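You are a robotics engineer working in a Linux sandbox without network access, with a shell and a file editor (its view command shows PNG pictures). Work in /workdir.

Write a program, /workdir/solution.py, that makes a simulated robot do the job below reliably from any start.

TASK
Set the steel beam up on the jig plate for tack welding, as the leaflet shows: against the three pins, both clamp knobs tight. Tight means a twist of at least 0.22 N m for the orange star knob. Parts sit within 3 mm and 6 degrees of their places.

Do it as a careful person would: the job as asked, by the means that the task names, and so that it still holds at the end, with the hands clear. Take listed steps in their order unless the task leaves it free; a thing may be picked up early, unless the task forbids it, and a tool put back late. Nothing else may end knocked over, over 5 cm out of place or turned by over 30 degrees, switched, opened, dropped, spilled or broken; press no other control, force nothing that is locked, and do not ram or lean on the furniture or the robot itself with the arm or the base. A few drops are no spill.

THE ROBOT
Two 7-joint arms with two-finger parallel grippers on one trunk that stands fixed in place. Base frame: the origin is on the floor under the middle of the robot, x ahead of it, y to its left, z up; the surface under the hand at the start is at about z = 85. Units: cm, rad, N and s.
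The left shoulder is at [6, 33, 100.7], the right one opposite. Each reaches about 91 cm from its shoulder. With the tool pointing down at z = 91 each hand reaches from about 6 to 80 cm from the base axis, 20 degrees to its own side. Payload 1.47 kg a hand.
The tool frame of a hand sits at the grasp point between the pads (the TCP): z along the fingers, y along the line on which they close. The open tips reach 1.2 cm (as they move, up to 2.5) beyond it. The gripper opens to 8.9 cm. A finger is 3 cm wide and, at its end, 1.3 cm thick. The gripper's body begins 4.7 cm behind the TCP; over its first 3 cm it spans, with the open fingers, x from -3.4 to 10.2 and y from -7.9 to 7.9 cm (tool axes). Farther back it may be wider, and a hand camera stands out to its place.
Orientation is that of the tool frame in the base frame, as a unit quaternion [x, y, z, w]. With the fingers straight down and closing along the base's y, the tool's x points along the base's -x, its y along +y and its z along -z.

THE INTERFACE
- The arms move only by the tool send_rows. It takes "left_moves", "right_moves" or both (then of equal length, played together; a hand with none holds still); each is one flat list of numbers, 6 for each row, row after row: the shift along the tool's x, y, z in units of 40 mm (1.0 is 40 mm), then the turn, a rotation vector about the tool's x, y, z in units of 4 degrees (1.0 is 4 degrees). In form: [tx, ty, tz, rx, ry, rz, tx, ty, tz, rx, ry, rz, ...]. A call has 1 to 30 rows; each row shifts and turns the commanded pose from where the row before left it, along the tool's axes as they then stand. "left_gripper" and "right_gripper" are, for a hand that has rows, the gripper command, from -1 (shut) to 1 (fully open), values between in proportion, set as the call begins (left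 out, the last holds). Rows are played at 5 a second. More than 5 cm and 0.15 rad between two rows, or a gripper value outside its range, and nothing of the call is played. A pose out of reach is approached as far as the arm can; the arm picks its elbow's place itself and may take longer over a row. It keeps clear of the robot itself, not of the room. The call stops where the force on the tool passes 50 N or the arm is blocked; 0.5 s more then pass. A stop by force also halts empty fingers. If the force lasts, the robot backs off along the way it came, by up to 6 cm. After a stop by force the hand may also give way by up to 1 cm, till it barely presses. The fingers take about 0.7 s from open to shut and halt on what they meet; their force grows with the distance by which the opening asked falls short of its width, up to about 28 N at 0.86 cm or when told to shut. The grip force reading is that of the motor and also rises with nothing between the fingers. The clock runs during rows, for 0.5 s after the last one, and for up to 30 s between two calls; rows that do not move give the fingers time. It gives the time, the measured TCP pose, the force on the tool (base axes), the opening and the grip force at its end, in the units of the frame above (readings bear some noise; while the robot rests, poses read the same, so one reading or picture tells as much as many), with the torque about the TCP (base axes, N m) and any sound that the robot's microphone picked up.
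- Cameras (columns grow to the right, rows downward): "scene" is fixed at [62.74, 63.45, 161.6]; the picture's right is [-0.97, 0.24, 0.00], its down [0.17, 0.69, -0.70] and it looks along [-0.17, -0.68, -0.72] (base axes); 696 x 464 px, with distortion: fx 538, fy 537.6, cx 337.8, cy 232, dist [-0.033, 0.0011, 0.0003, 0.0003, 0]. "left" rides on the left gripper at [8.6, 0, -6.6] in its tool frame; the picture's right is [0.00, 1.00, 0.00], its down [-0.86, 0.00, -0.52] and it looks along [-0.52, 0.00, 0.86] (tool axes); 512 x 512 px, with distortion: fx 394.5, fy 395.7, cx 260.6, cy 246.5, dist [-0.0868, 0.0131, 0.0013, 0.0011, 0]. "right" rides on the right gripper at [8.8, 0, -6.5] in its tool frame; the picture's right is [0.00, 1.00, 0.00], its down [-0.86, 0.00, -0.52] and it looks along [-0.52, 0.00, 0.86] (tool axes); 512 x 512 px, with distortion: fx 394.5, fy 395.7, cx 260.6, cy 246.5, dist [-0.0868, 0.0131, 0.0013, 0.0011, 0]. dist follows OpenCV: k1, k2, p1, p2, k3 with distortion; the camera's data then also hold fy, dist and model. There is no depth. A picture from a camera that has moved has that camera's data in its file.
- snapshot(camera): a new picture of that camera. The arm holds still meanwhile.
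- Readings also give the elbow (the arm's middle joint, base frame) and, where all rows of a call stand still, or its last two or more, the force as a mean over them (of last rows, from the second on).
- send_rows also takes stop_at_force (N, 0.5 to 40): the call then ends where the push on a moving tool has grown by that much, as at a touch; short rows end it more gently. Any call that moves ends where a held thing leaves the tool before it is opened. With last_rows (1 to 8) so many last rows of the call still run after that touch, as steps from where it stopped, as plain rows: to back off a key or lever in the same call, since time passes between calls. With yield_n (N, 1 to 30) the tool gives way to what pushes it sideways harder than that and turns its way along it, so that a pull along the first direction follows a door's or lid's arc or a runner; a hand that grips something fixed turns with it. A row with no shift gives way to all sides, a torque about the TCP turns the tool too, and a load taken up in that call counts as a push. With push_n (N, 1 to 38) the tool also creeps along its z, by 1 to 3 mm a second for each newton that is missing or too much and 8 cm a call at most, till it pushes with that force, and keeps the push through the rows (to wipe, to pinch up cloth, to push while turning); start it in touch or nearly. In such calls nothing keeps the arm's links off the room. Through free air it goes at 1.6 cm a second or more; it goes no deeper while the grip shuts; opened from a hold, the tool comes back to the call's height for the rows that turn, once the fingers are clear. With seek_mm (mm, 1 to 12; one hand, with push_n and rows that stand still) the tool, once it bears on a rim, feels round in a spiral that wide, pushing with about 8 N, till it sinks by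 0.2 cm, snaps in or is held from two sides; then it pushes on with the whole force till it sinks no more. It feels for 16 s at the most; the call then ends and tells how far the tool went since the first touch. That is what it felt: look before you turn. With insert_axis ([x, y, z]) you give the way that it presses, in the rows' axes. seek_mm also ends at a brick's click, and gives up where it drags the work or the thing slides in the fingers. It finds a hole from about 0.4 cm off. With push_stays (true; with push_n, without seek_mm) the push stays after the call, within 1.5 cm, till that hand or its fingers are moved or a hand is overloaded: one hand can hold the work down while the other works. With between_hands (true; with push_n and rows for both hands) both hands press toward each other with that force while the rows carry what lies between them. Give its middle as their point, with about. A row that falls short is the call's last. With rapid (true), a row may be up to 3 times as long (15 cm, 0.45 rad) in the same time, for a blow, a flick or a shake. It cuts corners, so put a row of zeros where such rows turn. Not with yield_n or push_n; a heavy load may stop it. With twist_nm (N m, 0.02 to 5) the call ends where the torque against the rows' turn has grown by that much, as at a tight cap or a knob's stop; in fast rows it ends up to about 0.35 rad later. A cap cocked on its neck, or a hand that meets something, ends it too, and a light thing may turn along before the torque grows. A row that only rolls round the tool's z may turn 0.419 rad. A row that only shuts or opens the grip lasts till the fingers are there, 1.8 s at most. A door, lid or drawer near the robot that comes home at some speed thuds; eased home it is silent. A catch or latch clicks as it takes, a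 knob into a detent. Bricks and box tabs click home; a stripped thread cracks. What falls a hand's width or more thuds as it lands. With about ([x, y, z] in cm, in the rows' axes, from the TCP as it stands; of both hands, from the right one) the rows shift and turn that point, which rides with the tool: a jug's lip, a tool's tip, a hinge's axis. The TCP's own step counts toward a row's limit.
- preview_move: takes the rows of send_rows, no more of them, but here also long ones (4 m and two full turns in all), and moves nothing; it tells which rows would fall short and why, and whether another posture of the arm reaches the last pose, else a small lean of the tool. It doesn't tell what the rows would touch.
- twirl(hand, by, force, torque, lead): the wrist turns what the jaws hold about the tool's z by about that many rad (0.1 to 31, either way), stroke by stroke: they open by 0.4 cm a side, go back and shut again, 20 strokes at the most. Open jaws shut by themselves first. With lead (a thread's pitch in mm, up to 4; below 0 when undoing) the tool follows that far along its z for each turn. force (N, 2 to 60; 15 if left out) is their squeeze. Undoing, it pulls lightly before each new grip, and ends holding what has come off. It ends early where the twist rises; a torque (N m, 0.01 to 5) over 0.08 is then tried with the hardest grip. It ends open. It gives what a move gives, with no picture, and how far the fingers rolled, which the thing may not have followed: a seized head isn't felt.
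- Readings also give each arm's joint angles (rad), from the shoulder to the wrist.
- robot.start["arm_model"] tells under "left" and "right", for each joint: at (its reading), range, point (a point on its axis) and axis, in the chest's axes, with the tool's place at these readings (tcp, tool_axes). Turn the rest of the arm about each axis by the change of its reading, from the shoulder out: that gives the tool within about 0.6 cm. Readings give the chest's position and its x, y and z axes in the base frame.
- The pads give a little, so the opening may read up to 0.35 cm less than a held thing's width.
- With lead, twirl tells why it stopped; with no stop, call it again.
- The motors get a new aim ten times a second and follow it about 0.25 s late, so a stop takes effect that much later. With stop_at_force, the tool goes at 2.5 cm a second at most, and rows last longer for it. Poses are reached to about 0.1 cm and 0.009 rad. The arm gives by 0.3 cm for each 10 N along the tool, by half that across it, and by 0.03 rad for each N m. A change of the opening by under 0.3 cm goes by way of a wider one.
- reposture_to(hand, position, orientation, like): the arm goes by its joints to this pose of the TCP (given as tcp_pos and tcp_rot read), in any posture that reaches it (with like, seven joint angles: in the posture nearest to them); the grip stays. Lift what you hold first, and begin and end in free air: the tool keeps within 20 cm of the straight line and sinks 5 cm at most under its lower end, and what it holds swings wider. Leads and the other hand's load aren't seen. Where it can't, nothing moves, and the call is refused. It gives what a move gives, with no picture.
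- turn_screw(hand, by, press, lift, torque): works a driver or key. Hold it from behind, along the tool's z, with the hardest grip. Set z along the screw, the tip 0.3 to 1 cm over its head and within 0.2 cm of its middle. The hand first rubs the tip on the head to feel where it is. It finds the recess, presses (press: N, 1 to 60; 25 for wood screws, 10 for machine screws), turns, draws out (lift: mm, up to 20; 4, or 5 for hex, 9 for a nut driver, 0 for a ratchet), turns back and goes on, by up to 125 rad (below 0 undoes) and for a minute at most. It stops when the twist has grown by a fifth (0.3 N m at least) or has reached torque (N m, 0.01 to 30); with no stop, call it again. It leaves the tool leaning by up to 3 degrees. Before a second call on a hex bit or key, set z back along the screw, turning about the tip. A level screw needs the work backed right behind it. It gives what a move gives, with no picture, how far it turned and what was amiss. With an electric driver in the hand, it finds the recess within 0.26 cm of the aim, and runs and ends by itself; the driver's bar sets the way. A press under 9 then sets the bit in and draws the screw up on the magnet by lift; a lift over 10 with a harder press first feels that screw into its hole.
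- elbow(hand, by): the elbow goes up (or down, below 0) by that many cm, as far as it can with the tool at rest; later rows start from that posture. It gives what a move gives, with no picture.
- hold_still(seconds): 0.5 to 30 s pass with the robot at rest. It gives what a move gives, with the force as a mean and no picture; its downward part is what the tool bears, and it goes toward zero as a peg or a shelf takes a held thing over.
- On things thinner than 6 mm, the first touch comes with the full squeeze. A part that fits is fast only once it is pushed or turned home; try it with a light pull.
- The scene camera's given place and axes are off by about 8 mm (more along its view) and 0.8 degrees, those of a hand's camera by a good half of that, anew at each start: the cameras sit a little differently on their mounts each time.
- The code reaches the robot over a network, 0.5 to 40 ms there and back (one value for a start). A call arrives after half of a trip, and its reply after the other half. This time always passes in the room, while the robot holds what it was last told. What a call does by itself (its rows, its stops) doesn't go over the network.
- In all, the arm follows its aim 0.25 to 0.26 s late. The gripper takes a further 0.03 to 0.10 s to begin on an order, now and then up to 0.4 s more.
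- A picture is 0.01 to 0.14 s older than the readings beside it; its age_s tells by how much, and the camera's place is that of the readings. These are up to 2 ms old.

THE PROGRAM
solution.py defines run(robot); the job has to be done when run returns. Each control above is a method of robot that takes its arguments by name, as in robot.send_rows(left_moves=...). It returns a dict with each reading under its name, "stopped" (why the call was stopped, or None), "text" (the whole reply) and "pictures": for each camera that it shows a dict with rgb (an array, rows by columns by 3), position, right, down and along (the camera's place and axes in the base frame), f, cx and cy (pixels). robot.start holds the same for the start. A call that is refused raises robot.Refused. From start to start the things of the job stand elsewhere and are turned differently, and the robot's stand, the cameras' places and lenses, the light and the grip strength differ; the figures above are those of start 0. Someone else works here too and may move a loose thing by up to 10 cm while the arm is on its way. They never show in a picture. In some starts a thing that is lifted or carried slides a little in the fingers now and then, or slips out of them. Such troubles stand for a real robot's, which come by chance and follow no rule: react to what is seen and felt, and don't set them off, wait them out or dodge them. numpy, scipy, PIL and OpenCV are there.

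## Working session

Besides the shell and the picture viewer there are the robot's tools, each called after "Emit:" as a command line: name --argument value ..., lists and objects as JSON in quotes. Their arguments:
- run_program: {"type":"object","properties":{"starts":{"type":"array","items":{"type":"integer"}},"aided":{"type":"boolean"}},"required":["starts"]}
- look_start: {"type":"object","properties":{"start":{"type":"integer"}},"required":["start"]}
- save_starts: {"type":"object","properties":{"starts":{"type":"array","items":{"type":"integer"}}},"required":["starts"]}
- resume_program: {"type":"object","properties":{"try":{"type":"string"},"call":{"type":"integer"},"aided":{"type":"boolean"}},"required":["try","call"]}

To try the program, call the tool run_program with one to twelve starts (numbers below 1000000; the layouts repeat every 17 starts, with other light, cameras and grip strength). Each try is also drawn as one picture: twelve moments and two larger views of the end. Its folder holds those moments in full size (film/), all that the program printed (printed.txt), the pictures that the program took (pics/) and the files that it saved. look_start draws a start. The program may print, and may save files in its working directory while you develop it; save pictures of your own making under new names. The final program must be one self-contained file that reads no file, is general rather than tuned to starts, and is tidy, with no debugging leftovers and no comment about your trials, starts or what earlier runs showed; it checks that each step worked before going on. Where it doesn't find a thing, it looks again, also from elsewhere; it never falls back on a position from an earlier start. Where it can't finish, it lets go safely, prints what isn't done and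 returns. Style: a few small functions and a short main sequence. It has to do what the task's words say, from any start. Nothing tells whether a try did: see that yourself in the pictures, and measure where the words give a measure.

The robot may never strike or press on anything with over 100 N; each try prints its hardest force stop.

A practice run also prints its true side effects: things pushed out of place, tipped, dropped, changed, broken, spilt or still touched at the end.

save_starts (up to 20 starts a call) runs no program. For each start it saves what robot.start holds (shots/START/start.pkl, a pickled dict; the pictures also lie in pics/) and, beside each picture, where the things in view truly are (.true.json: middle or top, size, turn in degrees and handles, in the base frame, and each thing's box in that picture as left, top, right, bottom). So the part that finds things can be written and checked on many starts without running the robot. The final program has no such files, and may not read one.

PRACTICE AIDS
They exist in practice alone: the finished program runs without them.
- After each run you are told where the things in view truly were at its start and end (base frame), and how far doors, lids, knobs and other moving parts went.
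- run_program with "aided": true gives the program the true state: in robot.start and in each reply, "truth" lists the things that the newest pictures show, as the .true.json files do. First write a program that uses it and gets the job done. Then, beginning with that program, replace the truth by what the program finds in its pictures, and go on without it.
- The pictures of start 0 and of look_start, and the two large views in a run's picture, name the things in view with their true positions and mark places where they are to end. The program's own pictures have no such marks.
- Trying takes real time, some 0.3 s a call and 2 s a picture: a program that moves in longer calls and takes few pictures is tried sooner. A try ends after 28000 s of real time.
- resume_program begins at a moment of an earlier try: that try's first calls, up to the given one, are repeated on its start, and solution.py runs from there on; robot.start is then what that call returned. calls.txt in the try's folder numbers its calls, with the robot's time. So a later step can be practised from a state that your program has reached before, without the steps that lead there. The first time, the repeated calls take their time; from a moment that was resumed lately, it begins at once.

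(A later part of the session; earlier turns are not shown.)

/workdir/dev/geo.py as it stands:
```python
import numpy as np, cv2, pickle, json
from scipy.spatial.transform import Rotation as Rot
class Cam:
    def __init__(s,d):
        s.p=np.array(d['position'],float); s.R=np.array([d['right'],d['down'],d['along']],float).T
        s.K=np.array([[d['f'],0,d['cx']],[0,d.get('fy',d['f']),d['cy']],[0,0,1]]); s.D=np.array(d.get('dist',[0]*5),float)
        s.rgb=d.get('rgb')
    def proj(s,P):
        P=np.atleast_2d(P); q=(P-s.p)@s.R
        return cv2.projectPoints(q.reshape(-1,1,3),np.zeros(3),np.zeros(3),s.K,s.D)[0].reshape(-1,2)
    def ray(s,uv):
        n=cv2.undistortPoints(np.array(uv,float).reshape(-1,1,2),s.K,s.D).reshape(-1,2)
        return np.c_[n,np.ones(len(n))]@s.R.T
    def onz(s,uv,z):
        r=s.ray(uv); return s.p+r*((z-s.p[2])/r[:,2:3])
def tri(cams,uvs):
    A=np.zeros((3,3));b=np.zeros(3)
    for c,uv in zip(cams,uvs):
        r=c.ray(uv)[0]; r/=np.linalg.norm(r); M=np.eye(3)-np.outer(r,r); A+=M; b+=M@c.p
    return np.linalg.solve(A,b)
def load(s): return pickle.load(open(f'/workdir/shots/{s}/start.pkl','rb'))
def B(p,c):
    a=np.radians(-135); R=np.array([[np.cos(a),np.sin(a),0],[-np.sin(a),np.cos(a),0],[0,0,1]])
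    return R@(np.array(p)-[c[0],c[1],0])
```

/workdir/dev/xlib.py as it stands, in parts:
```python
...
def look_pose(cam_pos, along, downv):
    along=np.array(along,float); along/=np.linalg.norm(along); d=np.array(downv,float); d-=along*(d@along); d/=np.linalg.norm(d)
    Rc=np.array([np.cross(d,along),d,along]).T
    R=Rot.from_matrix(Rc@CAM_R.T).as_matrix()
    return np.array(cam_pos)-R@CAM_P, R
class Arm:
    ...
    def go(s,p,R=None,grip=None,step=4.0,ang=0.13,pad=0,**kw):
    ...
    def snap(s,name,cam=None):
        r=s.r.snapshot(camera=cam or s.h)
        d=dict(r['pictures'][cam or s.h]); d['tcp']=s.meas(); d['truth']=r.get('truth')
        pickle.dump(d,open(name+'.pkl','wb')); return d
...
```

```bash
cd /workdir; ls runs/003_start0 runs/003_start0/*/; cat runs/003_start0/printed.txt | head -60; cat runs/003_start0/calls.txt | cut -c1-200 | head -20; cd dev; python3 -c "
from geo import *
ims=[pickle.load(open(f'../runs/003_start0/leaf{k}.pkl','rb'))['rgb'] for k in range(11)]
ims.append(ims[0]*0)
cv2.imwrite('../pics/a.png',np.vstack([np.hstack(ims[i*4:i*4+4]) for i in range(3)])[...,::-1])
"
```

```text
runs/003_start0:
calls.txt
film
film.png
leaf0.pkl
leaf1.pkl
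leaf10.pkl
leaf2.pkl
leaf3.pkl
leaf4.pkl
leaf5.pkl
leaf6.pkl
leaf7.pkl
leaf8.pkl
leaf9.pkl
pics
printed.txt
solution.py

runs/003_start0/film/:
00_0s.png
01_0s.png
02_7s.png
03_7s.png
04_7s.png
05_12s.png
06_12s.png
07_19s.png
08_19s.png
09_19s.png
10_20s.png
11_20s.png

runs/003_start0/pics/:
000_left.json
000_left.png
000_right.json
000_right.png
000_scene.json
000_scene.png
004_left.json
004_left.png
006_left.json
006_left.png
008_left.json
008_left.png
010_left.json
010_left.png
013_left.json
013_left.png
015_left.json
015_left.png
017_left.json
017_left.png
019_left.json
019_left.png
021_left.json
021_left.png
024_left.json
024_left.png
026_left.json
026_left.png
<class 'list'> [{'name': 'jig plate', 'centre': [67.2, 10.6, 87.8], 'size': [25.0, 20.0, 5.6], 'yaw': -135.0, 'tilt': 0, 'foot_top_z': [85.0, 90.6]}, {'name': 'black locating pin', 'centre': [45.3, 5.0, 87.8], 'size': [2.5, 2.5, 4.4], 'yaw': -135.0, 'tilt': 0, 'foot_top_z': [85.6, 90.0]}, {'name': 'black locating 
['Refused', 'start']
right t 2.0 go [ 25. -40. 115.] err [ 0.01  0.07 -0.01] [-0.004 -0.002  0.   ] F [0.5, 0.9, 0.2] w 8.86 stop None pics []
left t 6.7 go [ 80.44  -6.21 104.77] err [0.05 0.11 0.08] [-0.001  0.    -0.006] F [-1.0, 0.7, 1.2] w 8.9 stop None pics []
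left t 8.1 go [ 73.37 -13.28 104.77] err [ 0.02 -0.08  0.03] [ 0.001 -0.002 -0.005] F [0.0, 0.5, 0.7] w 8.9 stop None pics []
left t 10.0 go [ 66.3  -20.35 104.77] err [0.07 0.12 0.04] [ 0.002  0.    -0.003] F [-0.1, 0.7, 0.3] w 8.9 stop None pics []
left t 10.9 go [ 60.64 -26.01 104.77] err [3.73 3.67 0.08] [-0.014  0.001 -0.005] F [-0.5, 0.3, 0.2] w 8.9 stop None pics []
time_s: 10.9
left_tcp_pos: [64.37, -22.34, 104.85]
left_tcp_rot: [0.596, -0.251, 0.702, 0.298]
left_force: [-0.5, 0.3, 0.2]
left_wrist_torque: [-0.07, 0.02, 0.02]
left_gripper_width: 8.9
left_gripper_force: 0.0
left_joint angles: [0.771, 0.656, -0.031, 1.501, 3.068, 0.752, -3.058]
left_elbow: [22.01, 17.67, 120.74]
left hand out of reach, approached as far as the arm can: row 1 (row 1: joint 5, 7 at its end (1 is at the shoulder); short by 1.2 cm and 0.017 rad)
right_tcp_pos: [25.02, -39.93, 114.99]
right_tcp_rot: [0.0, 1.0, 0.0, 0.001]
right_force: [0.3, -0.3, 0.0]
right_wrist_torque: [0.03, 
left t 12.4 go [ 58.28 -23.65  96.42] err [4.94 1.23 6.55] [-0.033 -0.005  0.   ] F [0.8, 0.0, -0.1] w 8.9 stop None pics []
time_s: 12.4
left_tcp_pos: [63.22, -22.42, 102.97]
left_tcp_rot: [0.595, -0.26, 0.699, 0.301]
left_force: [0.8, 0.0, -0.1]
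left_wrist_torque: [0.01, 0.0, -0.04]
left_gripper_width: 8.9
left_gripper_force: 0.2
left_joint angles: [0.78, 0.654, -0.03, 1.557, 3.06, 0.801, -3.061]
left_elbow: [21.98, 17.75, 120.89]
left hand out of reach, approached as far as the arm can: row 1 (row 1: joint 5, 7 at its end (1 is at the shoulder); short by 1.3 cm and 0.017 rad)
right_tcp_pos: [25.02, -39.93, 114.99]
right_tcp_rot: [0.0, 1.0, 0.0, 0.001]
right_force: [0.1, 0.3, -1.0]
right_wrist_torque: [-0.01, -0.0
left t 13.5 go [ 63.94 -17.99  96.42] err [-0.38 -1.43  2.19] [-0.014  0.002 -0.008] F [-0.2, -0.3, -0.3] w 8.9 stop stopped in row 2 (left hand): the arm was blocked (hand on something outside); the commanded pose is now the measured one pics []
time_s: 13.5
left_tcp_pos: [63.56, -19.42, 98.61]
left_tcp_rot: [0.596, -0.25, 0.702, 0.299]
left_force: [-0.2, -0.3, -0.3]
left_wrist_torque: [0.02, 0.01, 0.01]
left_gripper_width: 8.9
left_gripper_force: 0.0
left_joint angles: [0.754, 0.672, -0.042, 1.672, 3.054, 0.942, -3.046]
left_elbow: [22.14, 18.03, 120.09]
right_tcp_pos: [25.03, -39.92, 114.99]
right_tcp_rot: [0.0, 1.0, 0.0, 0.001]
right_force: [0.2, -0.3, 0.2]
right_wrist_torque: [0.0, 0.0, -0.01]
right_gripper_width: 8.86
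right_gripper_force: 0.1
right_joint angles: [0.89, -1.114, -0.433, 2.135, -0.436, 2.04, -2.662]
right_elbow: [-7
left t 14.5 go [ 71.01 -10.92  96.42] err [-6.56 -7.55  2.39] [-0.016  0.012 -0.006] F [-0.8, -0.4, -0.6] w 8.9 stop stopped in row 2 (left hand): the arm was blocked; the commanded pose is now the measured one pics []
time_s: 14.5
left_tcp_pos: [64.45, -18.47, 98.81]
left_tcp_rot: [0.592, -0.25, 0.705, 0.3]
left_force: [-0.8, -0.4, -0.6]
left_wrist_torque: [0.01, 0.01, 0.02]
1 2.0 s send_rows
2 6.7 s send_rows
3 6.8 s snapshot
4 8.1 s send_rows
5 8.1 s snapshot
6 10.0 s send_rows
7 10.0 s snapshot
8 10.9 s send_rows
9 10.9 s snapshot
10 12.4 s send_rows
11 12.4 s snapshot
12 13.5 s send_rows
13 13.6 s snapshot
14 14.5 s send_rows
15 14.5 s snapshot
16 15.4 s send_rows
17 15.5 s snapshot
18 17.2 s send_rows
19 17.2 s snapshot
20 18.6 s send_rows
```

View /workdir/pics/a.png

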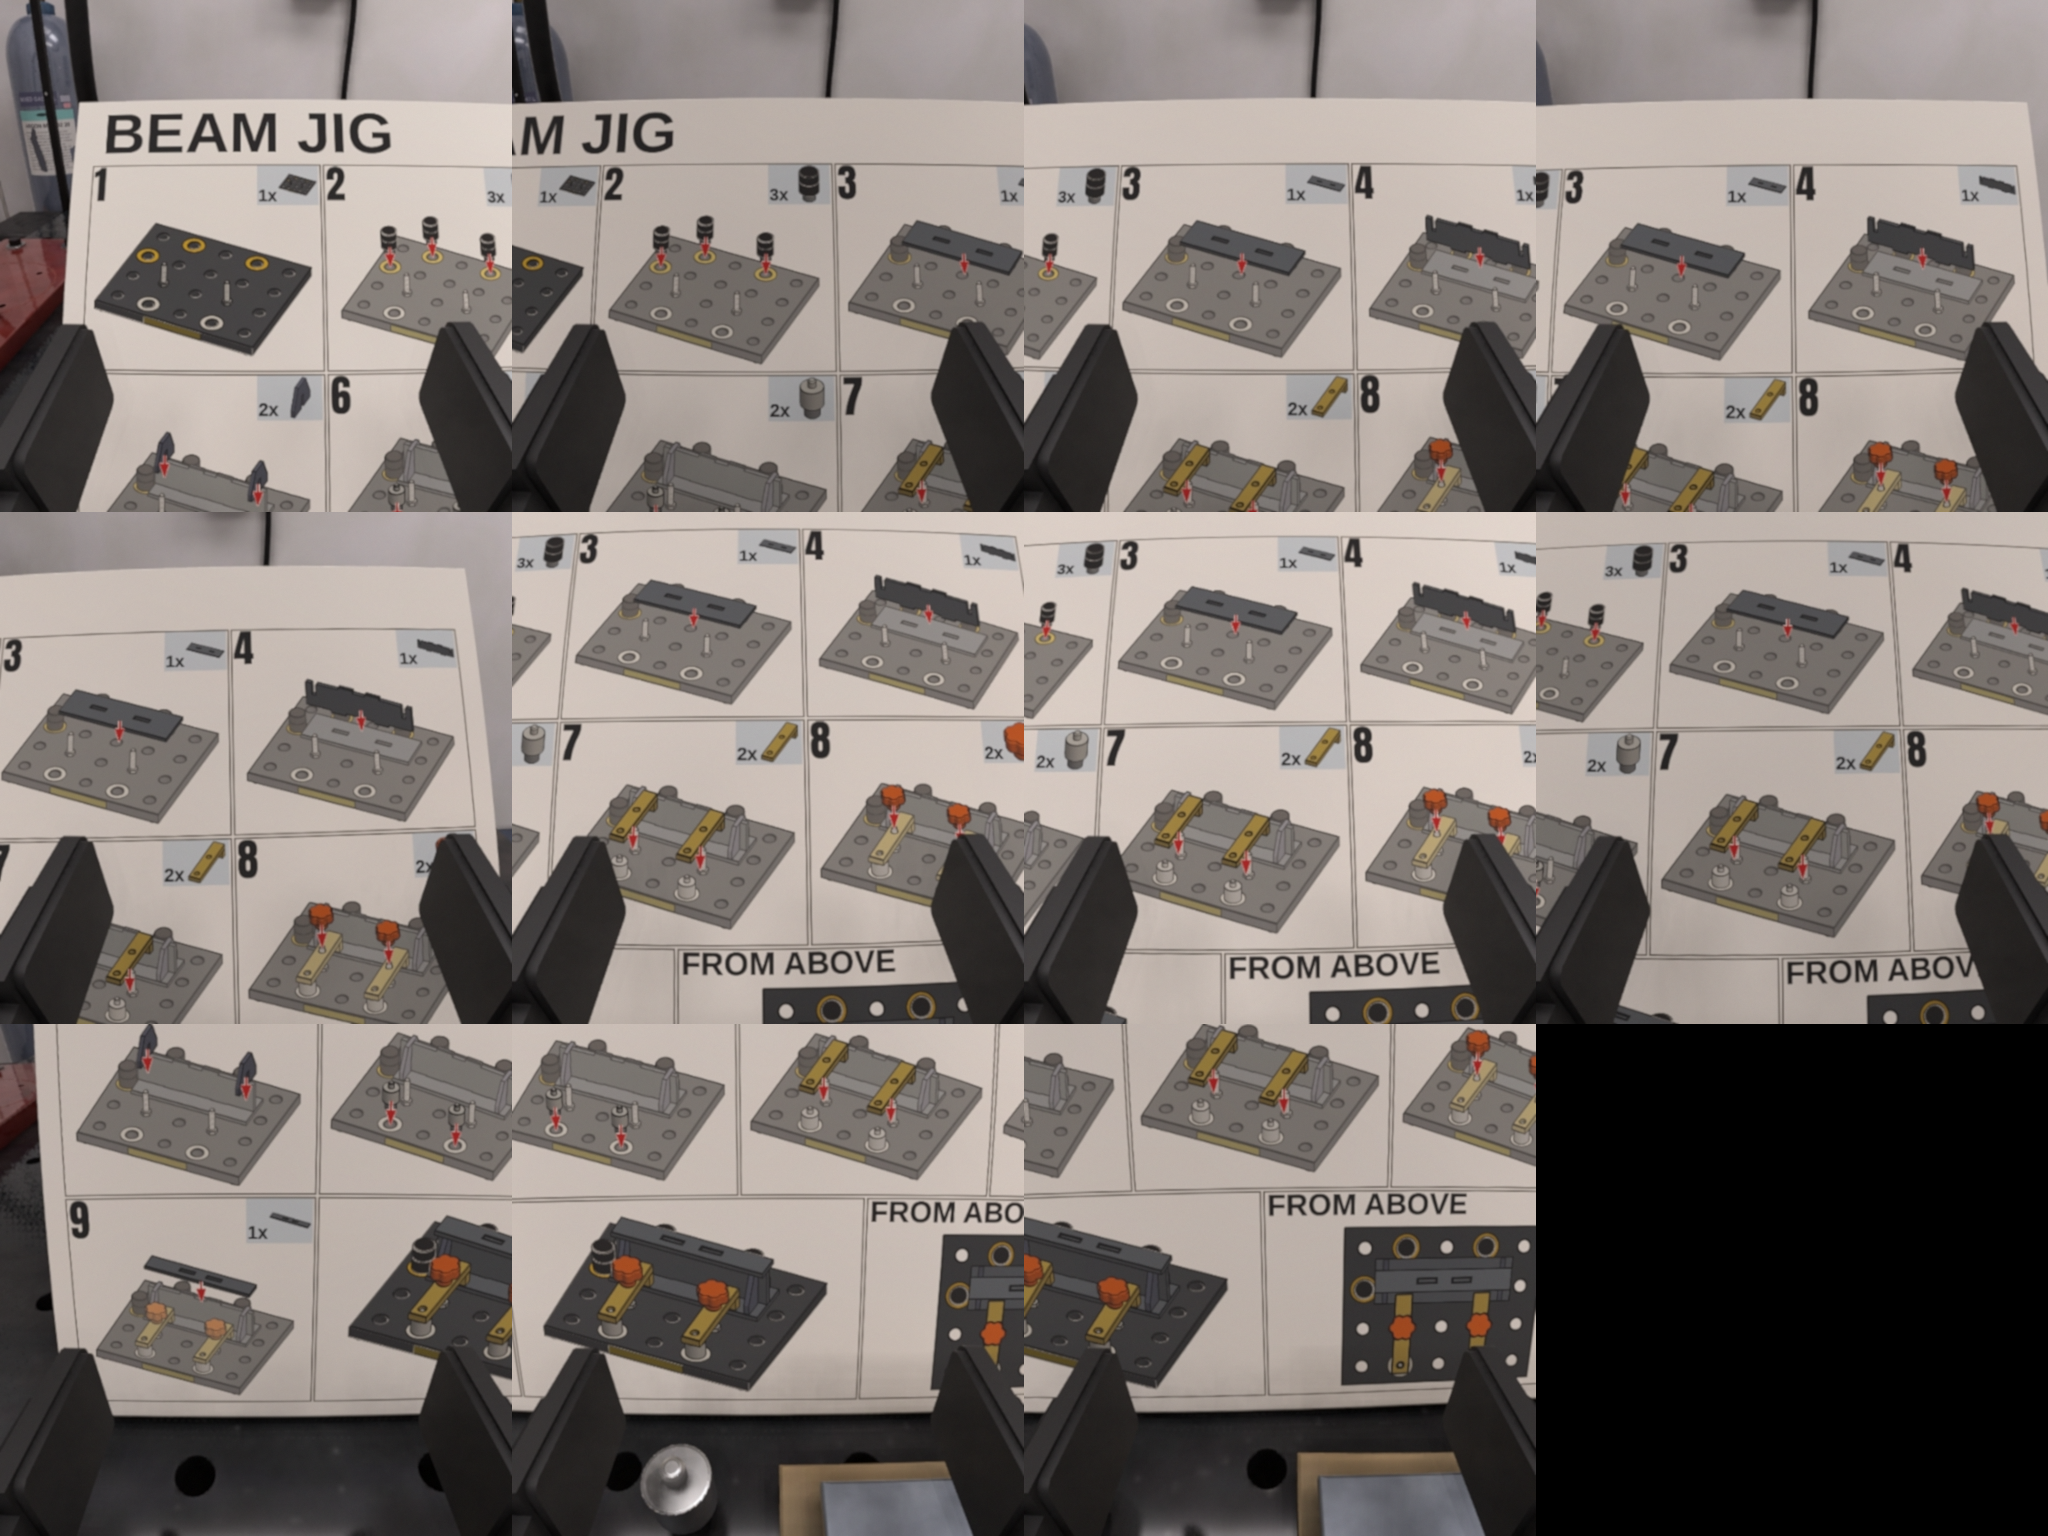

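```bash
cd /workdir/dev; python3 -c "
from geo import *
L=lambda k:pickle.load(open(f'../runs/003_start0/leaf{k}.pkl','rb'))['rgb']
z=lambda a:cv2.resize(a,(900,600),interpolation=cv2.INTER_CUBIC)
a=np.vstack([np.hstack([z(L(9)[170:380,20:335]),z(L(10)[190:370,242:512])]),np.hstack([z(L(3)[200:370,250:505]),z(L(8)[0:170,60:315])])])
a=(255*(a/255.)**.7).astype(np.uint8)
cv2.imwrite('../pics/a.png',a[...,::-1])
"; grep -n "left joints allow" ../runs/003_start0/printed.txt
```

```text
128:left joints allow a turn about the tool's z of: [1.571, -6.283]
```

View /workdir/pics/a.png

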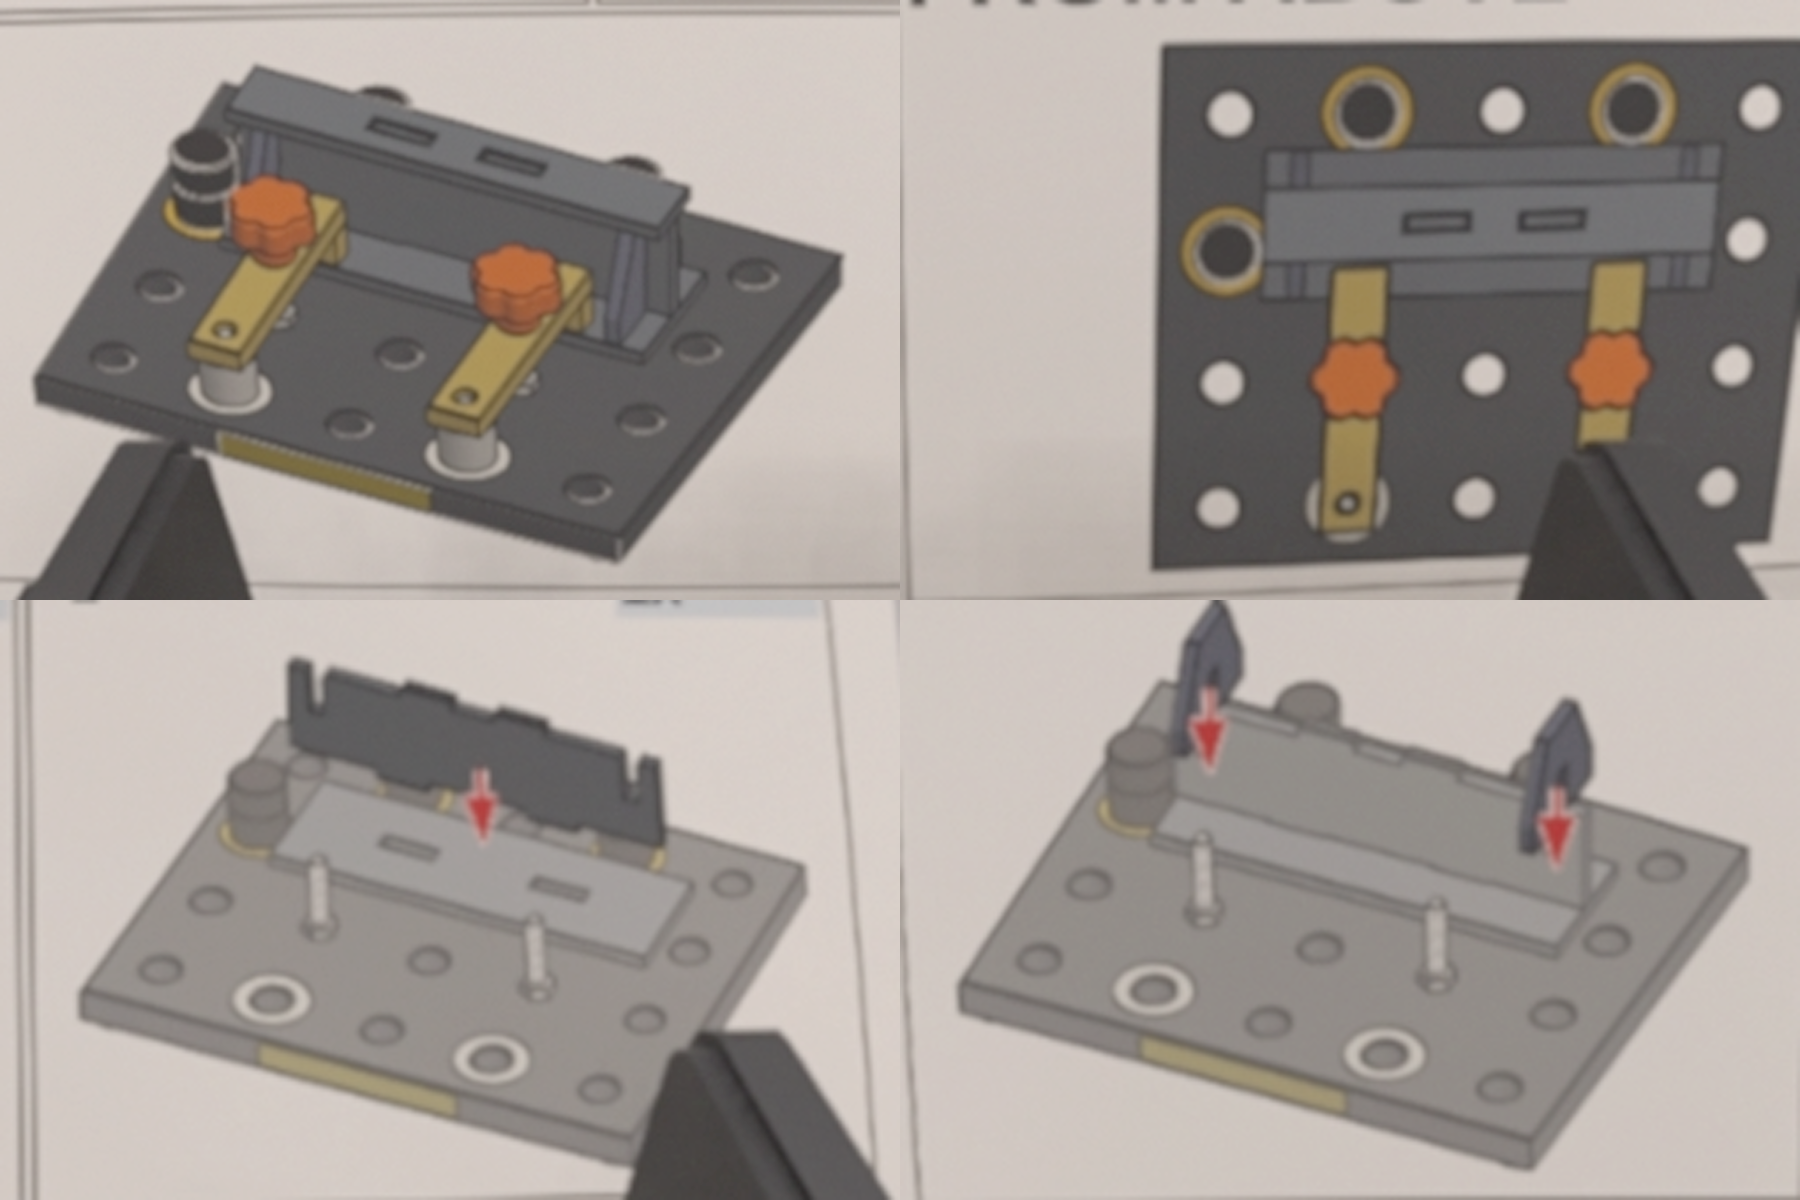

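```bash
cd /workdir/dev; python3 -c "
from geo import *
for s in range(17):
    t=json.load(open(f'../shots/{s}/pics/000_scene.true.json'))['things']
    p=[x for x in t if x['name']=='jig plate'][0]; b=[x for x in t if x['name']=='jig parts board'][0]
    a=np.radians(p['yaw']); R=np.array([[np.cos(a),-np.sin(a)],[np.sin(a),np.cos(a)]])
    pts=np.array([(0,0),(-5,7.5),(5,7.5),(-10,2.5),(0,3.4),(-7.5,3.4),(7.5,3.4),(-5,-2.5),(5,-2.5),(-5,-7.5),(5,-7.5)])@R.T+p['centre'][:2]
    print(s,'L',np.round(np.linalg.norm(pts-[6,33],axis=1)).astype(int),'R',np.round(np.linalg.norm(pts-[6,-33],axis=1)).astype(int))
    print('     parts L',[int(np.linalg.norm(np.array(x['centre'][:2])-[6,33])) for x in t[1:-1]],'R',[int(np.linalg.norm(np.array(x['centre'][:2])-[6,-33])) for x in t[1:-1]])
print([x['name'] for x in t[1:-1]])
"
cat > x2.py <<'E'
def run(robot):
    L=Arm(robot,'left'); R=Arm(robot,'right')
    c=np.array([47.7,-1.8,0]); bx=np.array([-1,-1,0])/2**.5; by=np.array([1,-1,0])/2**.5; bz=np.array([0,0,1.])
    W=lambda x,y,z: c+bx*x+by*y+bz*z
    R.go([20,-45,115])
    k=0
    def view(tgt,yaw,pitch,dist):
        nonlocal k
        a=np.radians(yaw); h=np.array([np.cos(a),np.sin(a),0]); q=np.radians(pitch)
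        al=h*np.cos(q)-bz*np.sin(q); dn=h*np.sin(q)+bz*np.cos(q)
        p,Rr=look_pose(tgt-al*dist,al,dn)
        rows=L.rows(p,Rr,400,9)
        pv=robot.preview_move(left_moves=[float(x) for r in rows for x in r])
        print('PREVIEW',{a:b for a,b in pv.items() if a!='pictures'})
        L.go(p,Rr); L.snap(f'v{k}'); k+=1
    P=W(-32.5,0,86.6)
    for yaw,pitch,d in [(0,59,28),(0,59,20),(-45,59,25),(-90,65,25),(45,59,25),(20,45,25),(-20,75,24)]:
        view(P,yaw,pitch,d)
    for x,y,yaw,pitch,d in [(-10,-8,-45,59,18),(-6,0,-45,59,18),(-6,5,-45,45,20),(-6,9,-45,80,21),(-6,-1,-45,85,21),(10,8,-45,59,18),(10,-1,-45,80,19),(9,-11,-45,59,17),(10,-1,-135,45,18),(10,10,-135,45,17),(-12,3,-135,50,17),(-10,-8,-135,45,17),(0,0,-45,70,38)]:
        view(W(x,y,88),yaw,pitch,d)
E
cat xlib.py x2.py > ../solution.py
```

```text
0 L [65 74 70 72 68 72 66 65 61 61 56] R [75 82 72 85 76 83 68 80 70 79 69]
     parts L [48, 47, 47, 69, 62, 70, 71, 57, 53, 58, 73, 60, 53, 50] R [54, 49, 43, 52, 50, 40, 36, 48, 54, 35, 66, 31, 40, 29]
1 L [64 59 55 66 61 64 58 68 64 73 69] R [86 77 81 79 82 79 86 86 90 90 94]
     parts L [46, 44, 43, 65, 58, 64, 64, 54, 51, 52, 49, 53, 42, 44] R [64, 59, 53, 60, 58, 47, 42, 57, 64, 44, 58, 39, 46, 40]
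2 L [73 82 76 81 76 80 72 74 68 70 64] R [ 90  96  86 100  90  98  83  95  85  94  84]
     parts L [52, 50, 48, 71, 64, 69, 69, 60, 57, 57, 55, 57, 48, 47] R [69, 63, 58, 66, 64, 54, 49, 63, 69, 50, 64, 45, 53, 44]
3 L [69 77 75 74 72 74 71 68 65 63 60] R [87 95 86 97 88 95 82 90 81 88 79]
     parts L [46, 44, 43, 65, 58, 64, 64, 54, 51, 52, 49, 53, 42, 43] R [64, 59, 53, 60, 58, 47, 42, 57, 64, 44, 58, 39, 46, 39]
4 L [74 83 80 81 77 80 75 74 70 70 66] R [77 85 75 88 78 86 71 82 72 80 71]
     parts L [58, 57, 57, 79, 72, 80, 80, 67, 63, 68, 63, 69, 58, 60] R [55, 50, 44, 57, 54, 47, 43, 52, 57, 39, 51, 35, 37, 31]
5 L [74 74 65 81 72 78 66 79 71 82 74] R [88 81 80 87 84 86 84 91 90 96 95]
     parts L [61, 60, 58, 81, 74, 79, 79, 69, 67, 67, 65, 67, 58, 57] R [70, 64, 59, 70, 67, 58, 54, 66, 71, 53, 66, 48, 52, 45]
6 L [70 62 65 66 67 66 70 72 74 77 79] R [83 75 85 73 81 74 88 79 88 82 90]
     parts L [54, 53, 52, 74, 68, 74, 75, 63, 59, 63, 58, 63, 52, 54] R [59, 54, 48, 59, 56, 47, 43, 55, 60, 42, 55, 37, 42, 32]
7 L [66 58 66 57 64 58 70 64 72 68 75] R [ 94  90 100  85  95  87 102  89  99  89  99]
     parts L [46, 43, 41, 63, 56, 59, 59, 52, 51, 48, 48, 46, 39, 37] R [75, 69, 64, 68, 67, 55, 50, 67, 74, 54, 69, 47, 56, 50]
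8 L [74 83 79 82 77 81 74 75 70 71 65] R [86 93 83 96 87 94 79 90 81 90 80]
     parts L [55, 54, 52, 75, 68, 74, 74, 63, 60, 62, 59, 63, 52, 51] R [64, 59, 53, 64, 61, 51, 47, 59, 65, 46, 60, 42, 46, 39]
9 L [70 62 63 68 67 67 68 72 73 77 78] R [86 78 86 77 84 78 91 84 92 87 95]
     parts L [50, 49, 48, 70, 63, 69, 69, 58, 56, 57, 54, 58, 47, 48] R [64, 59, 53, 61, 59, 49, 45, 58, 64, 45, 59, 40, 48, 39]
10 L [70 79 74 78 73 77 69 71 65 67 61] R [85 91 82 95 86 93 78 90 80 89 79]
     parts L [50, 49, 48, 70, 63, 69, 69, 58, 56, 57, 54, 58, 47, 47] R [64, 59, 53, 61, 59, 49, 45, 58, 64, 45, 59, 40, 46, 38]
11 L [61 60 69 53 62 56 69 55 64 53 62] R [74 82 82 77 78 78 79 72 73 67 68]
     parts L [48, 47, 47, 69, 62, 70, 71, 57, 74, 58, 53, 60, 52, 49] R [54, 49, 43, 52, 50, 40, 36, 48, 71, 35, 49, 31, 42, 32]
12 L [61 70 64 70 64 69 59 63 56 59 52] R [85 90 80 95 85 92 77 90 80 90 80]
     parts L [46, 44, 43, 65, 58, 64, 64, 54, 51, 52, 76, 53, 42, 44] R [64, 59, 53, 60, 58, 47, 42, 57, 64, 44, 87, 39, 46, 38]
13 L [61 59 52 66 58 64 53 66 59 69 63] R [89 81 82 86 85 85 86 91 92 96 97]
     parts L [44, 41, 39, 61, 55, 59, 59, 50, 67, 47, 61, 47, 38, 37] R [70, 64, 59, 63, 62, 50, 45, 62, 77, 49, 74, 44, 51, 45]
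14 L [69 78 72 77 71 76 67 70 64 66 60] R [ 89  95  85 100  90  97  82  94  84  94  84]
     parts L [48, 46, 44, 66, 59, 64, 64, 55, 53, 52, 73, 52, 48, 44] R [69, 64, 58, 65, 63, 52, 47, 62, 69, 49, 78, 44, 56, 43]
15 L [66 75 70 74 69 73 65 67 61 63 57] R [84 90 80 95 85 92 77 89 79 89 79]
     parts L [46, 44, 43, 65, 58, 64, 64, 54, 51, 52, 49, 53, 42, 43] R [64, 59, 53, 60, 58, 47, 42, 57, 64, 44, 58, 39, 46, 39]
16 L [66 75 70 74 69 73 65 67 61 63 57] R [84 90 80 95 85 92 77 89 79 89 79]
     parts L [46, 44, 43, 65, 58, 64, 64, 54, 51, 52, 49, 53, 42, 43] R [64, 59, 53, 60, 58, 47, 42, 57, 64, 44, 58, 39, 46, 39]
['black locating pin', 'black locating pin', 'black locating pin', 'wide flange', 'notched web', 'blued gusset', 'blued gusset', 'narrow flange', 'silver heel post', 'gold clamp strap', 'silver heel post', 'gold clamp strap', 'orange star knob', 'orange star knob']
```

Emit:
run_program --starts '[15]' --aided true

```text
start 15: the program ran to its end; ended at 35 s after 61 calls; force stops 0; side effects: none; picture: runs/004_start15/film.png
truly, at the start (base frame, cm): jig plate middle [70.7, 21.2, 87.8], turned -135.0 degrees; black locating pin middle [48.8, 15.6, 87.8], turned -135.0 degrees; black locating pin middle [44.8, 11.6, 87.8], turned -135.0 degrees; black locating pin middle [40.9, 7.6, 87.8], turned -135.0 degrees; wide flange middle [59.4, -4.9, 88.2], turned -135.0 degrees; notched web middle [54.6, -0.1, 88.2], turned -135.0 degrees; blued gusset middle [49.5, -14.1, 87.6], turned -45.0 degrees; blued gusset middle [46.0, -17.7, 87.6], turned -45.0 degrees; narrow flange middle [51.1, 3.3, 88.2], turned -135.0 degrees; silver heel post middle [52.7, 11.7, 87.7], turned -135.0 degrees; gold clamp strap middle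 [41.4, -6.0, 88.2], turned -135.0 degrees; silver heel post middle [48.7, 7.7, 87.7], turned -135.0 degrees; gold clamp strap middle [37.9, -9.6, 88.2], turned -135.0 degrees; orange star knob middle [35.9, 2.3, 88.3], turned -135.0 degrees; orange star knob middle [31.1, -2.5, 88.3], turned -135.0 degrees; jig parts board middle [47.7, -1.8, 86.7], turned -135.0 degrees
truly, at the end (base frame, cm): jig plate middle [70.7, 21.2, 87.8], turned -135.0 degrees; black locating pin middle [48.8, 15.6, 87.8], turned -135.0 degrees; black locating pin middle [44.8, 11.6, 87.8], turned -135.0 degrees; black locating pin middle [40.9, 7.6, 87.8], turned -135.0 degrees; wide flange middle [59.4, -4.9, 88.2], turned -135.0 degrees; notched web middle [54.6, -0.1, 88.2], turned -135.0 degrees; blued gusset middle [49.5, -14.1, 87.6], turned -45.0 degrees; blued gusset middle [46.0, -17.7, 87.6], turned -45.0 degrees; narrow flange middle [51.1, 3.3, 88.2], turned -135.0 degrees; silver heel post middle [52.7, 11.7, 87.7], turned -135.0 degrees; gold clamp strap middle [41.4, -6.0, 88.2], turned -135.0 degrees; silver heel post middle [48.7, 7.7, 87.7], turned -135.0 degrees; gold clamp strap middle [37.9, -9.6, 88.2], turned -135.0 degrees; orange star knob middle [35.9, 2.3, 88.3], turned -135.0 degrees; orange star knob middle [31.1, -2.5, 88.3], turned -135.0 degrees; jig parts board middle [47.7, -1.8, 86.7], turned -135.0 degrees
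.0]
right_force: [0.1, -0.1, -0.3]
right_wrist_torque: [0.01, -0
PREVIEW {'stopped': None, 'text': 'every row is in reach', 'every row is in reach': '', 'truth': [{'name': 'jig plate', 'centre': [70.7, 21.2, 87.8], 'size': [25.0, 20.0, 5.6], 'yaw': -135.0, 'tilt': 0, 'foot_top_z': [85.0, 90.6]}, {'name': 'black locating pin', 'centre': [48.8, 15.6, 87.8], 'size': [2.5, 2.5, 4.4], 'yaw': -135.0, 'tilt': 0, 'foot_top_z': [85.6, 90.0]}, {'name': 'black locating pin', 'centre': [44.8, 11.6, 87.8], 'size': [2.5, 2.5, 4.4], 'yaw': -135.0, 'tilt': 0, 'foot_top_z': [85.6, 90.0]}, {'name': 'black locating pin', 'centre': [40.9, 7.6, 87.8], 'size': [2.5, 2.5, 4.4], 'yaw': -135.0, 'tilt': 0, 'foot_top_z': [85.6, 90.0]}, {'name': 'wide flange', 'centre': [59.4, -4.9, 88.2], 'size': [17.4, 5.6, 0.6], 'yaw': -135.0, 'tilt': 0, 'foot_top_z': [87.9, 88.5]}, {'name': 'notched web', 'centre': [54.6, -0.1, 88.2], 'size': [17.4, 0.6, 5.5], 'yaw': -135.0, 'tilt': 0, 'foot_top_z': [85.5, 91.0]}, {'name': 'blued gusset', 'centre': [49.5, -14.1, 87.6], 'size': [5.4, 0.6, 4.4], 'yaw': -45.0, 'tilt': 0, 'foot_top_z': [85.4, 89.8]}, {'name': 'blued gusset', 'centre': [46.0, -17.7, 87.6], 'size': [5.4, 0.6, 4.4], 'yaw': -45.0, 'tilt': 0, 'foot_top_z': [85.4, 89.8]}, {'name': 'narrow flange', 'centre': [51.1, 3.3, 88.2], 'size': [17.4, 2.8, 0.6], 'yaw': -135.0, 'tilt': 0, 'foot_top_z': [87.9, 88.5]}, {'name': 'silver heel post', 'centre': [52.7, 11.7, 87.7], 'size': [2.3, 2.3, 4.2], 'yaw': -135.0, 'tilt': 0, 'foot_top_z': [85.6, 89.8]}, {'name': 'gold clamp strap', 'centre': [41.4, -6.0, 88.2], 'size': [2.2, 10.5, 2.4], 'yaw': -135.0, 'tilt': 0, 'foot_top_z': [87.0, 89.4]}, {'name': 'silver heel post', 'centre': [48.7, 7.7, 87.7], 'size': [2.3, 2.3, 4.2], 'yaw': -135.0, 'tilt': 0, 'foot_top_z': [85.6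, 89.8]}, {'name': 'gold clamp strap', 'centre': [37.9, -9.6, 88.2], 'size': [2.2, 10.5, 2.4], 'yaw': -135.0, 'tilt': 0, 'foot_top_z': [87.0, 89.4]}, {'name': 'orange star knob', 'centre': [35.9, 2.3, 88.3], 'size': [3.4, 3.4, 2.6], 'yaw': -135.0, 'tilt': 0, 'foot_top_z': [87.0, 89.6]}, {'name': 'orange star knob', 'centre': [31.1, -2.5, 88.3], 'size': [3.4, 3.4, 2.6], 'yaw': -135.0, 'tilt': 0, 'foot_top_z': [87.0, 89.6]}, {'name': 'jig parts board', 'centre': [47.7, -1.8, 86.7], 'size': [32.0, 29.0, 3.4], 'yaw': -135.0, 'tilt': 0, 'foot_top_z': [85.0, 88.4]}]}
left t 35.4 go [ 43.65   2.25 115.6 ] err [-0.04 -0.11  0.07] [-0.002 -0.001 -0.   ] F [-0.3, -0.2, 0.9] w 8.88 stop None pics []
```

```bash
cd /workdir/dev; sed "s/'truth.*//" ../runs/004_start15/printed.txt | grep -E "^(PREV|left t|left hand|left joints)" | cut -c1-700; python3 -c "
from geo import *
ims=[pickle.load(open(f'../runs/004_start15/v{k}.pkl','rb'))['rgb'] for k in range(20)]
cv2.imwrite('../pics/a.png',np.vstack([np.hstack(ims[i*4:i*4+4]) for i in range(2)])[...,::-1])
cv2.imwrite('../pics/b.png',np.vstack([np.hstack(ims[i*4:i*4+4]) for i in range(2,5)])[...,::-1])
"
```

```text
PREVIEW {'stopped': None, 'text': 'every row is in reach', 'every row is in reach': '', 
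left t 4.7 go [ 64.94  21.18 104.03] err [ 0.09 -0.    0.22] [-0.002  0.002 -0.   ] F [0.3, -0.7, 0.4] w 8.88 stop None pics []
PREVIEW {'stopped': None, 'text': 'every row is in reach', 'every row is in reach': '', 
left t 5.8 go [69.07 21.18 97.17] err [ 0.03 -0.03  0.14] [ 0. -0.  0.] F [-0.8, 0.2, -0.9] w 8.88 stop None pics []
PREVIEW {'stopped': None, 'text': 'left hand would fall short: row 1 (row 1: joint 7 at its end (1 is at the shoulder); short by 1.5 cm and 0.227 rad; another posture of the arm reaches the last pose)', 'left hand would fall short': 'row 1 (row 1: joint 7 at its end (1 is at the shoulder); short by 1.5 cm and 0.227 rad; another posture of the arm reaches the last pose)', 
left t 7.9 go [ 67.72  24.14 101.46] err [ 0.39 -0.66 -1.02] [ 0.004 -0.004 -0.205] F [-0.4, 0.6, 0.7] w 8.88 stop None pics []
left hand out of reach, approached as far as the arm can: row 6 (row 6: joint 7 at its end (1 is at the shoulder); short by 0.6 cm and 0.087 rad)
PREVIEW {'stopped': None, 'text': 'left hand would fall short: row 1 (row 1: joint 7 at its end (1 is at the shoulder); short by 2.9 cm and 0.995 rad; another posture of the arm reaches the last pose)', 'left hand would fall short': 'row 1 (row 1: joint 7 at its end (1 is at the shoulder); short by 2.9 cm and 0.995 rad; another posture of the arm reaches the last pose)', 
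left t 8.7 go [ 70.68  23.8  101.82] err [-2.6  -0.39 -1.39] [ 0.057 -0.1   -0.989] F [-0.8, -0.6, -0.4] w 8.88 stop None pics []
left hand out of reach, approached as far as the arm can: row 1 (row 1: joint 7 at its end (1 is at the shoulder); short by 0.3 cm and 0.122 rad)
PREVIEW {'stopped': None, 'text': 'every row is in reach', 'every row is in reach': '', 
left t 11.5 go [ 67.72  18.22 101.46] err [-0.02  0.03 -0.06] [-0.002 -0.003 -0.   ] F [-0.3, 0.0, -0.1] w 8.88 stop None pics []
PREVIEW {'stopped': None, 'text': 'every row is in reach', 'every row is in reach': '', 
left t 12.9 go [ 63.48  18.56 100.  ] err [-0.05 -0.02 -0.14] [ 0.001 -0.     0.005] F [0.0, -0.3, -0.1] w 8.88 stop None pics []
PREVIEW {'stopped': None, 'text': 'left hand would fall short: row 1 (row 1: the arm is stretched; short by 2.5 cm and 0.262 rad; no clear posture reaches the last pose from here; it does with the tool turned by [0.209, -0.471, -0.105] rad about the base axes)', 'left hand would fall short': 'row 1 (row 1: the arm is stretched; short by 2.5 cm and 0.262 rad; no clear posture reaches the last pose from here; it does with the tool turned by [0.209, -0.471, -0.105] rad about the base axes)', 
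left t 14.7 go [ 70.99  21.07 101.07] err [-2.35 -0.61 -0.41] [ 0.002 -0.151 -0.216] F [-0.1, 0.3, -0.9] w 8.88 stop None pics []
left hand out of reach, approached as far as the arm can: row 6 (row 6: the arm is stretched; short by 1.1 cm and 0.122 rad)
PREVIEW {'stopped': None, 'text': 'every row is in reach', 'every row is in reach': '', 
left t 16.7 go [48.7  11.34 96.86] err [-0.01  0.17 -0.22] [-0.001 -0.004  0.   ] F [-0.1, -0.7, -0.1] w 8.88 stop None pics []
PREVIEW {'stopped': None, 'text': 'every row is in reach', 'every row is in reach': '', 
left t 17.9 go [51.53  2.86 96.86] err [ 0.06 -0.08 -0.21] [ 0.002  0.003 -0.001] F [0.3, -1.0, 0.1] w 8.88 stop None pics []
PREVIEW {'stopped': None, 'text': 'every row is in reach', 'every row is in reach': '', 
left t 18.8 go [52.56  1.82 97.87] err [-0.12 -0.1  -0.15] [0.    0.001 0.002] F [-0.6, -0.4, 0.8] w 8.88 stop None pics []
PREVIEW {'stopped': None, 'text': 'left hand would fall short: row 1 (row 1: joint 7 at its end (1 is at the shoulder); short by 3.1 cm and 0.192 rad; no clear posture reaches the last pose from here; it does with the tool turned by [-0.367, -0.367, 0.0] rad about the base axes)', 'left hand would fall short': 'row 1 (row 1: joint 7 at its end (1 is at the shoulder); short by 3.1 cm and 0.192 rad; no clear posture reaches the last pose from here; it does with the tool turned by [-0.367, -0.367, 0.0] rad about the base axes)', 
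left t 21.1 go [59.8  -5.41 99.44] err [-2.3   1.99 -0.56] [-0.006 -0.184  0.001] F [-0.4, 0.6, -0.7] w 8.88 stop None pics []
left hand out of reach, approached as far as the arm can: row 4 (row 4: joint 7 at its end (1 is at the shoulder); short by 1.1 cm and 0.07 rad)
PREVIEW {'stopped': None, 'text': 'left hand would fall short: row 1 (row 1: joint 7 at its end (1 is at the shoulder); short by 4.8 cm and 0.227 rad; no clear posture reaches the last pose from here; it does with the tool turned by [-0.192, -0.192, 0.0] rad about the base axes)', 'left hand would fall short': 'row 1 (row 1: joint 7 at its end (1 is at the shoulder); short by 4.8 cm and 0.227 rad; no clear posture reaches the last pose from here; it does with the tool turned by [-0.192, -0.192, 0.0] rad about the base axes)', 
left t 22.2 go [53.42  0.96 99.21] err [ 2.62 -2.62 -0.29] [-0.001 -0.186 -0.003] F [0.0, 0.5, -0.6] w 8.88 stop None pics []
left hand out of reach, approached as far as the arm can: row 2 (row 2: joint 7 at its end (1 is at the shoulder); short by 1.8 cm and 0.105 rad)
PREVIEW {'stopped': None, 'text': 'every row is in reach', 'every row is in reach': '', 
left t 24.6 go [ 45.87 -14.11  96.86] err [0.11 0.2  0.19] [0.    0.004 0.007] F [0.1, -0.6, -0.2] w 8.88 stop None pics []
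PREVIEW {'stopped': None, 'text': 'every row is in reach', 'every row is in reach': '', 
left t 25.8 go [41.66 -9.9  97.47] err [-0.01  0.11  0.03] [-0.003 -0.     0.006] F [-0.1, -0.6, 0.5] w 8.88 stop None pics []
PREVIEW {'stopped': None, 'text': 'every row is in reach', 'every row is in reach': '', 
left t 28.0 go [33.51 -0.34 96.  ] err [-0.12 -0.04 -0.13] [0.002 0.001 0.003] F [-0.7, -0.5, -0.9] w 8.88 stop None pics []
PREVIEW {'stopped': None, 'text': 'left hand would fall short: row 1 (row 1: joint 7 at its end (1 is at the shoulder); short by 4.8 cm and 0.733 rad; another posture of the arm reaches the last pose)', 'left hand would fall short': 'row 1 (row 1: joint 7 at its end (1 is at the shoulder); short by 4.8 cm and 0.733 rad; another posture of the arm reaches the last pose)', 
left t 30.9 go [41.84 -6.25 96.45] err [-3.88  2.91 -0.32] [-0.089  0.085 -0.719] F [-0.5, -0.5, 0.1] w 8.88 stop None pics []
left hand out of reach, approached as far as the arm can: row 8 (row 8: joint 7 at its end (1 is at the shoulder); short by 0.8 cm and 0.122 rad)
PREVIEW {'stopped': None, 'text': 'left hand would fall short: row 1 (row 1: joint 7 at its end (1 is at the shoulder); short by 15.8 cm and 0.716 rad; another posture of the arm reaches the last pose)', 'left hand would fall short': 'row 1 (row 1: joint 7 at its end (1 is at the shoulder); short by 15.8 cm and 0.716 rad; another posture of the arm reaches the last pose)', 
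left t 31.7 go [ 49.12 -14.52  95.75] err [-11.17  11.17   0.38] [-0.089  0.085 -0.719] F [0.1, -1.1, -0.7] w 8.88 stop None pics []
left hand out of reach, approached as far as the arm can: row 1 (row 1: joint 7 at its end (1 is at the shoulder); short by 2.7 cm and 0.122 rad)
PREVIEW {'stopped': None, 'text': 'left hand would fall short: row 1 (row 1: joint 7 at its end (1 is at the shoulder); short by 23.0 cm and 0.716 rad; another posture of the arm reaches the last pose)', 'left hand would fall short': 'row 1 (row 1: joint 7 at its end (1 is at the shoulder); short by 23.0 cm and 0.716 rad; another posture of the arm reaches the last pose)', 
left t 32.5 go [59.24  5.5  95.89] err [-21.29  -8.85   0.24] [-0.057  0.001 -0.722] F [0.0, -0.2, 0.3] w 8.88 stop None pics []
left hand out of reach, approached as far as the arm can: row 1 (row 1: joint 7 at its end (1 is at the shoulder); short by 3.8 cm and 0.122 rad)
PREVIEW {'stopped': None, 'text': 'left hand would fall short: row 1 (row 1: joint 7 at its end (1 is at the shoulder); short by 20.1 cm and 0.716 rad; another posture of the arm reaches the last pose)', 'left hand would fall short': 'row 1 (row 1: joint 7 at its end (1 is at the shoulder); short by 20.1 cm and 0.716 rad; another posture of the arm reaches the last pose)', 
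left t 33.2 go [50.53 12.35 95.75] err [-12.58 -15.7    0.38] [-0.089  0.085 -0.719] F [-0.8, -1.4, -0.5] w 8.88 stop None pics []
left hand out of reach, approached as far as the arm can: row 1 (row 1: joint 7 at its end (1 is at the shoulder); short by 3.4 cm and 0.122 rad)
PREVIEW {'stopped': None, 'text': 'every row is in reach', 'every row is in reach': '', 
left t 35.4 go [ 43.65   2.25 115.6 ] err [-0.04 -0.11  0.07] [-0.002 -0.001 -0.   ] F [-0.3, -0.2, 0.9] w 8.88 stop None pics []
```

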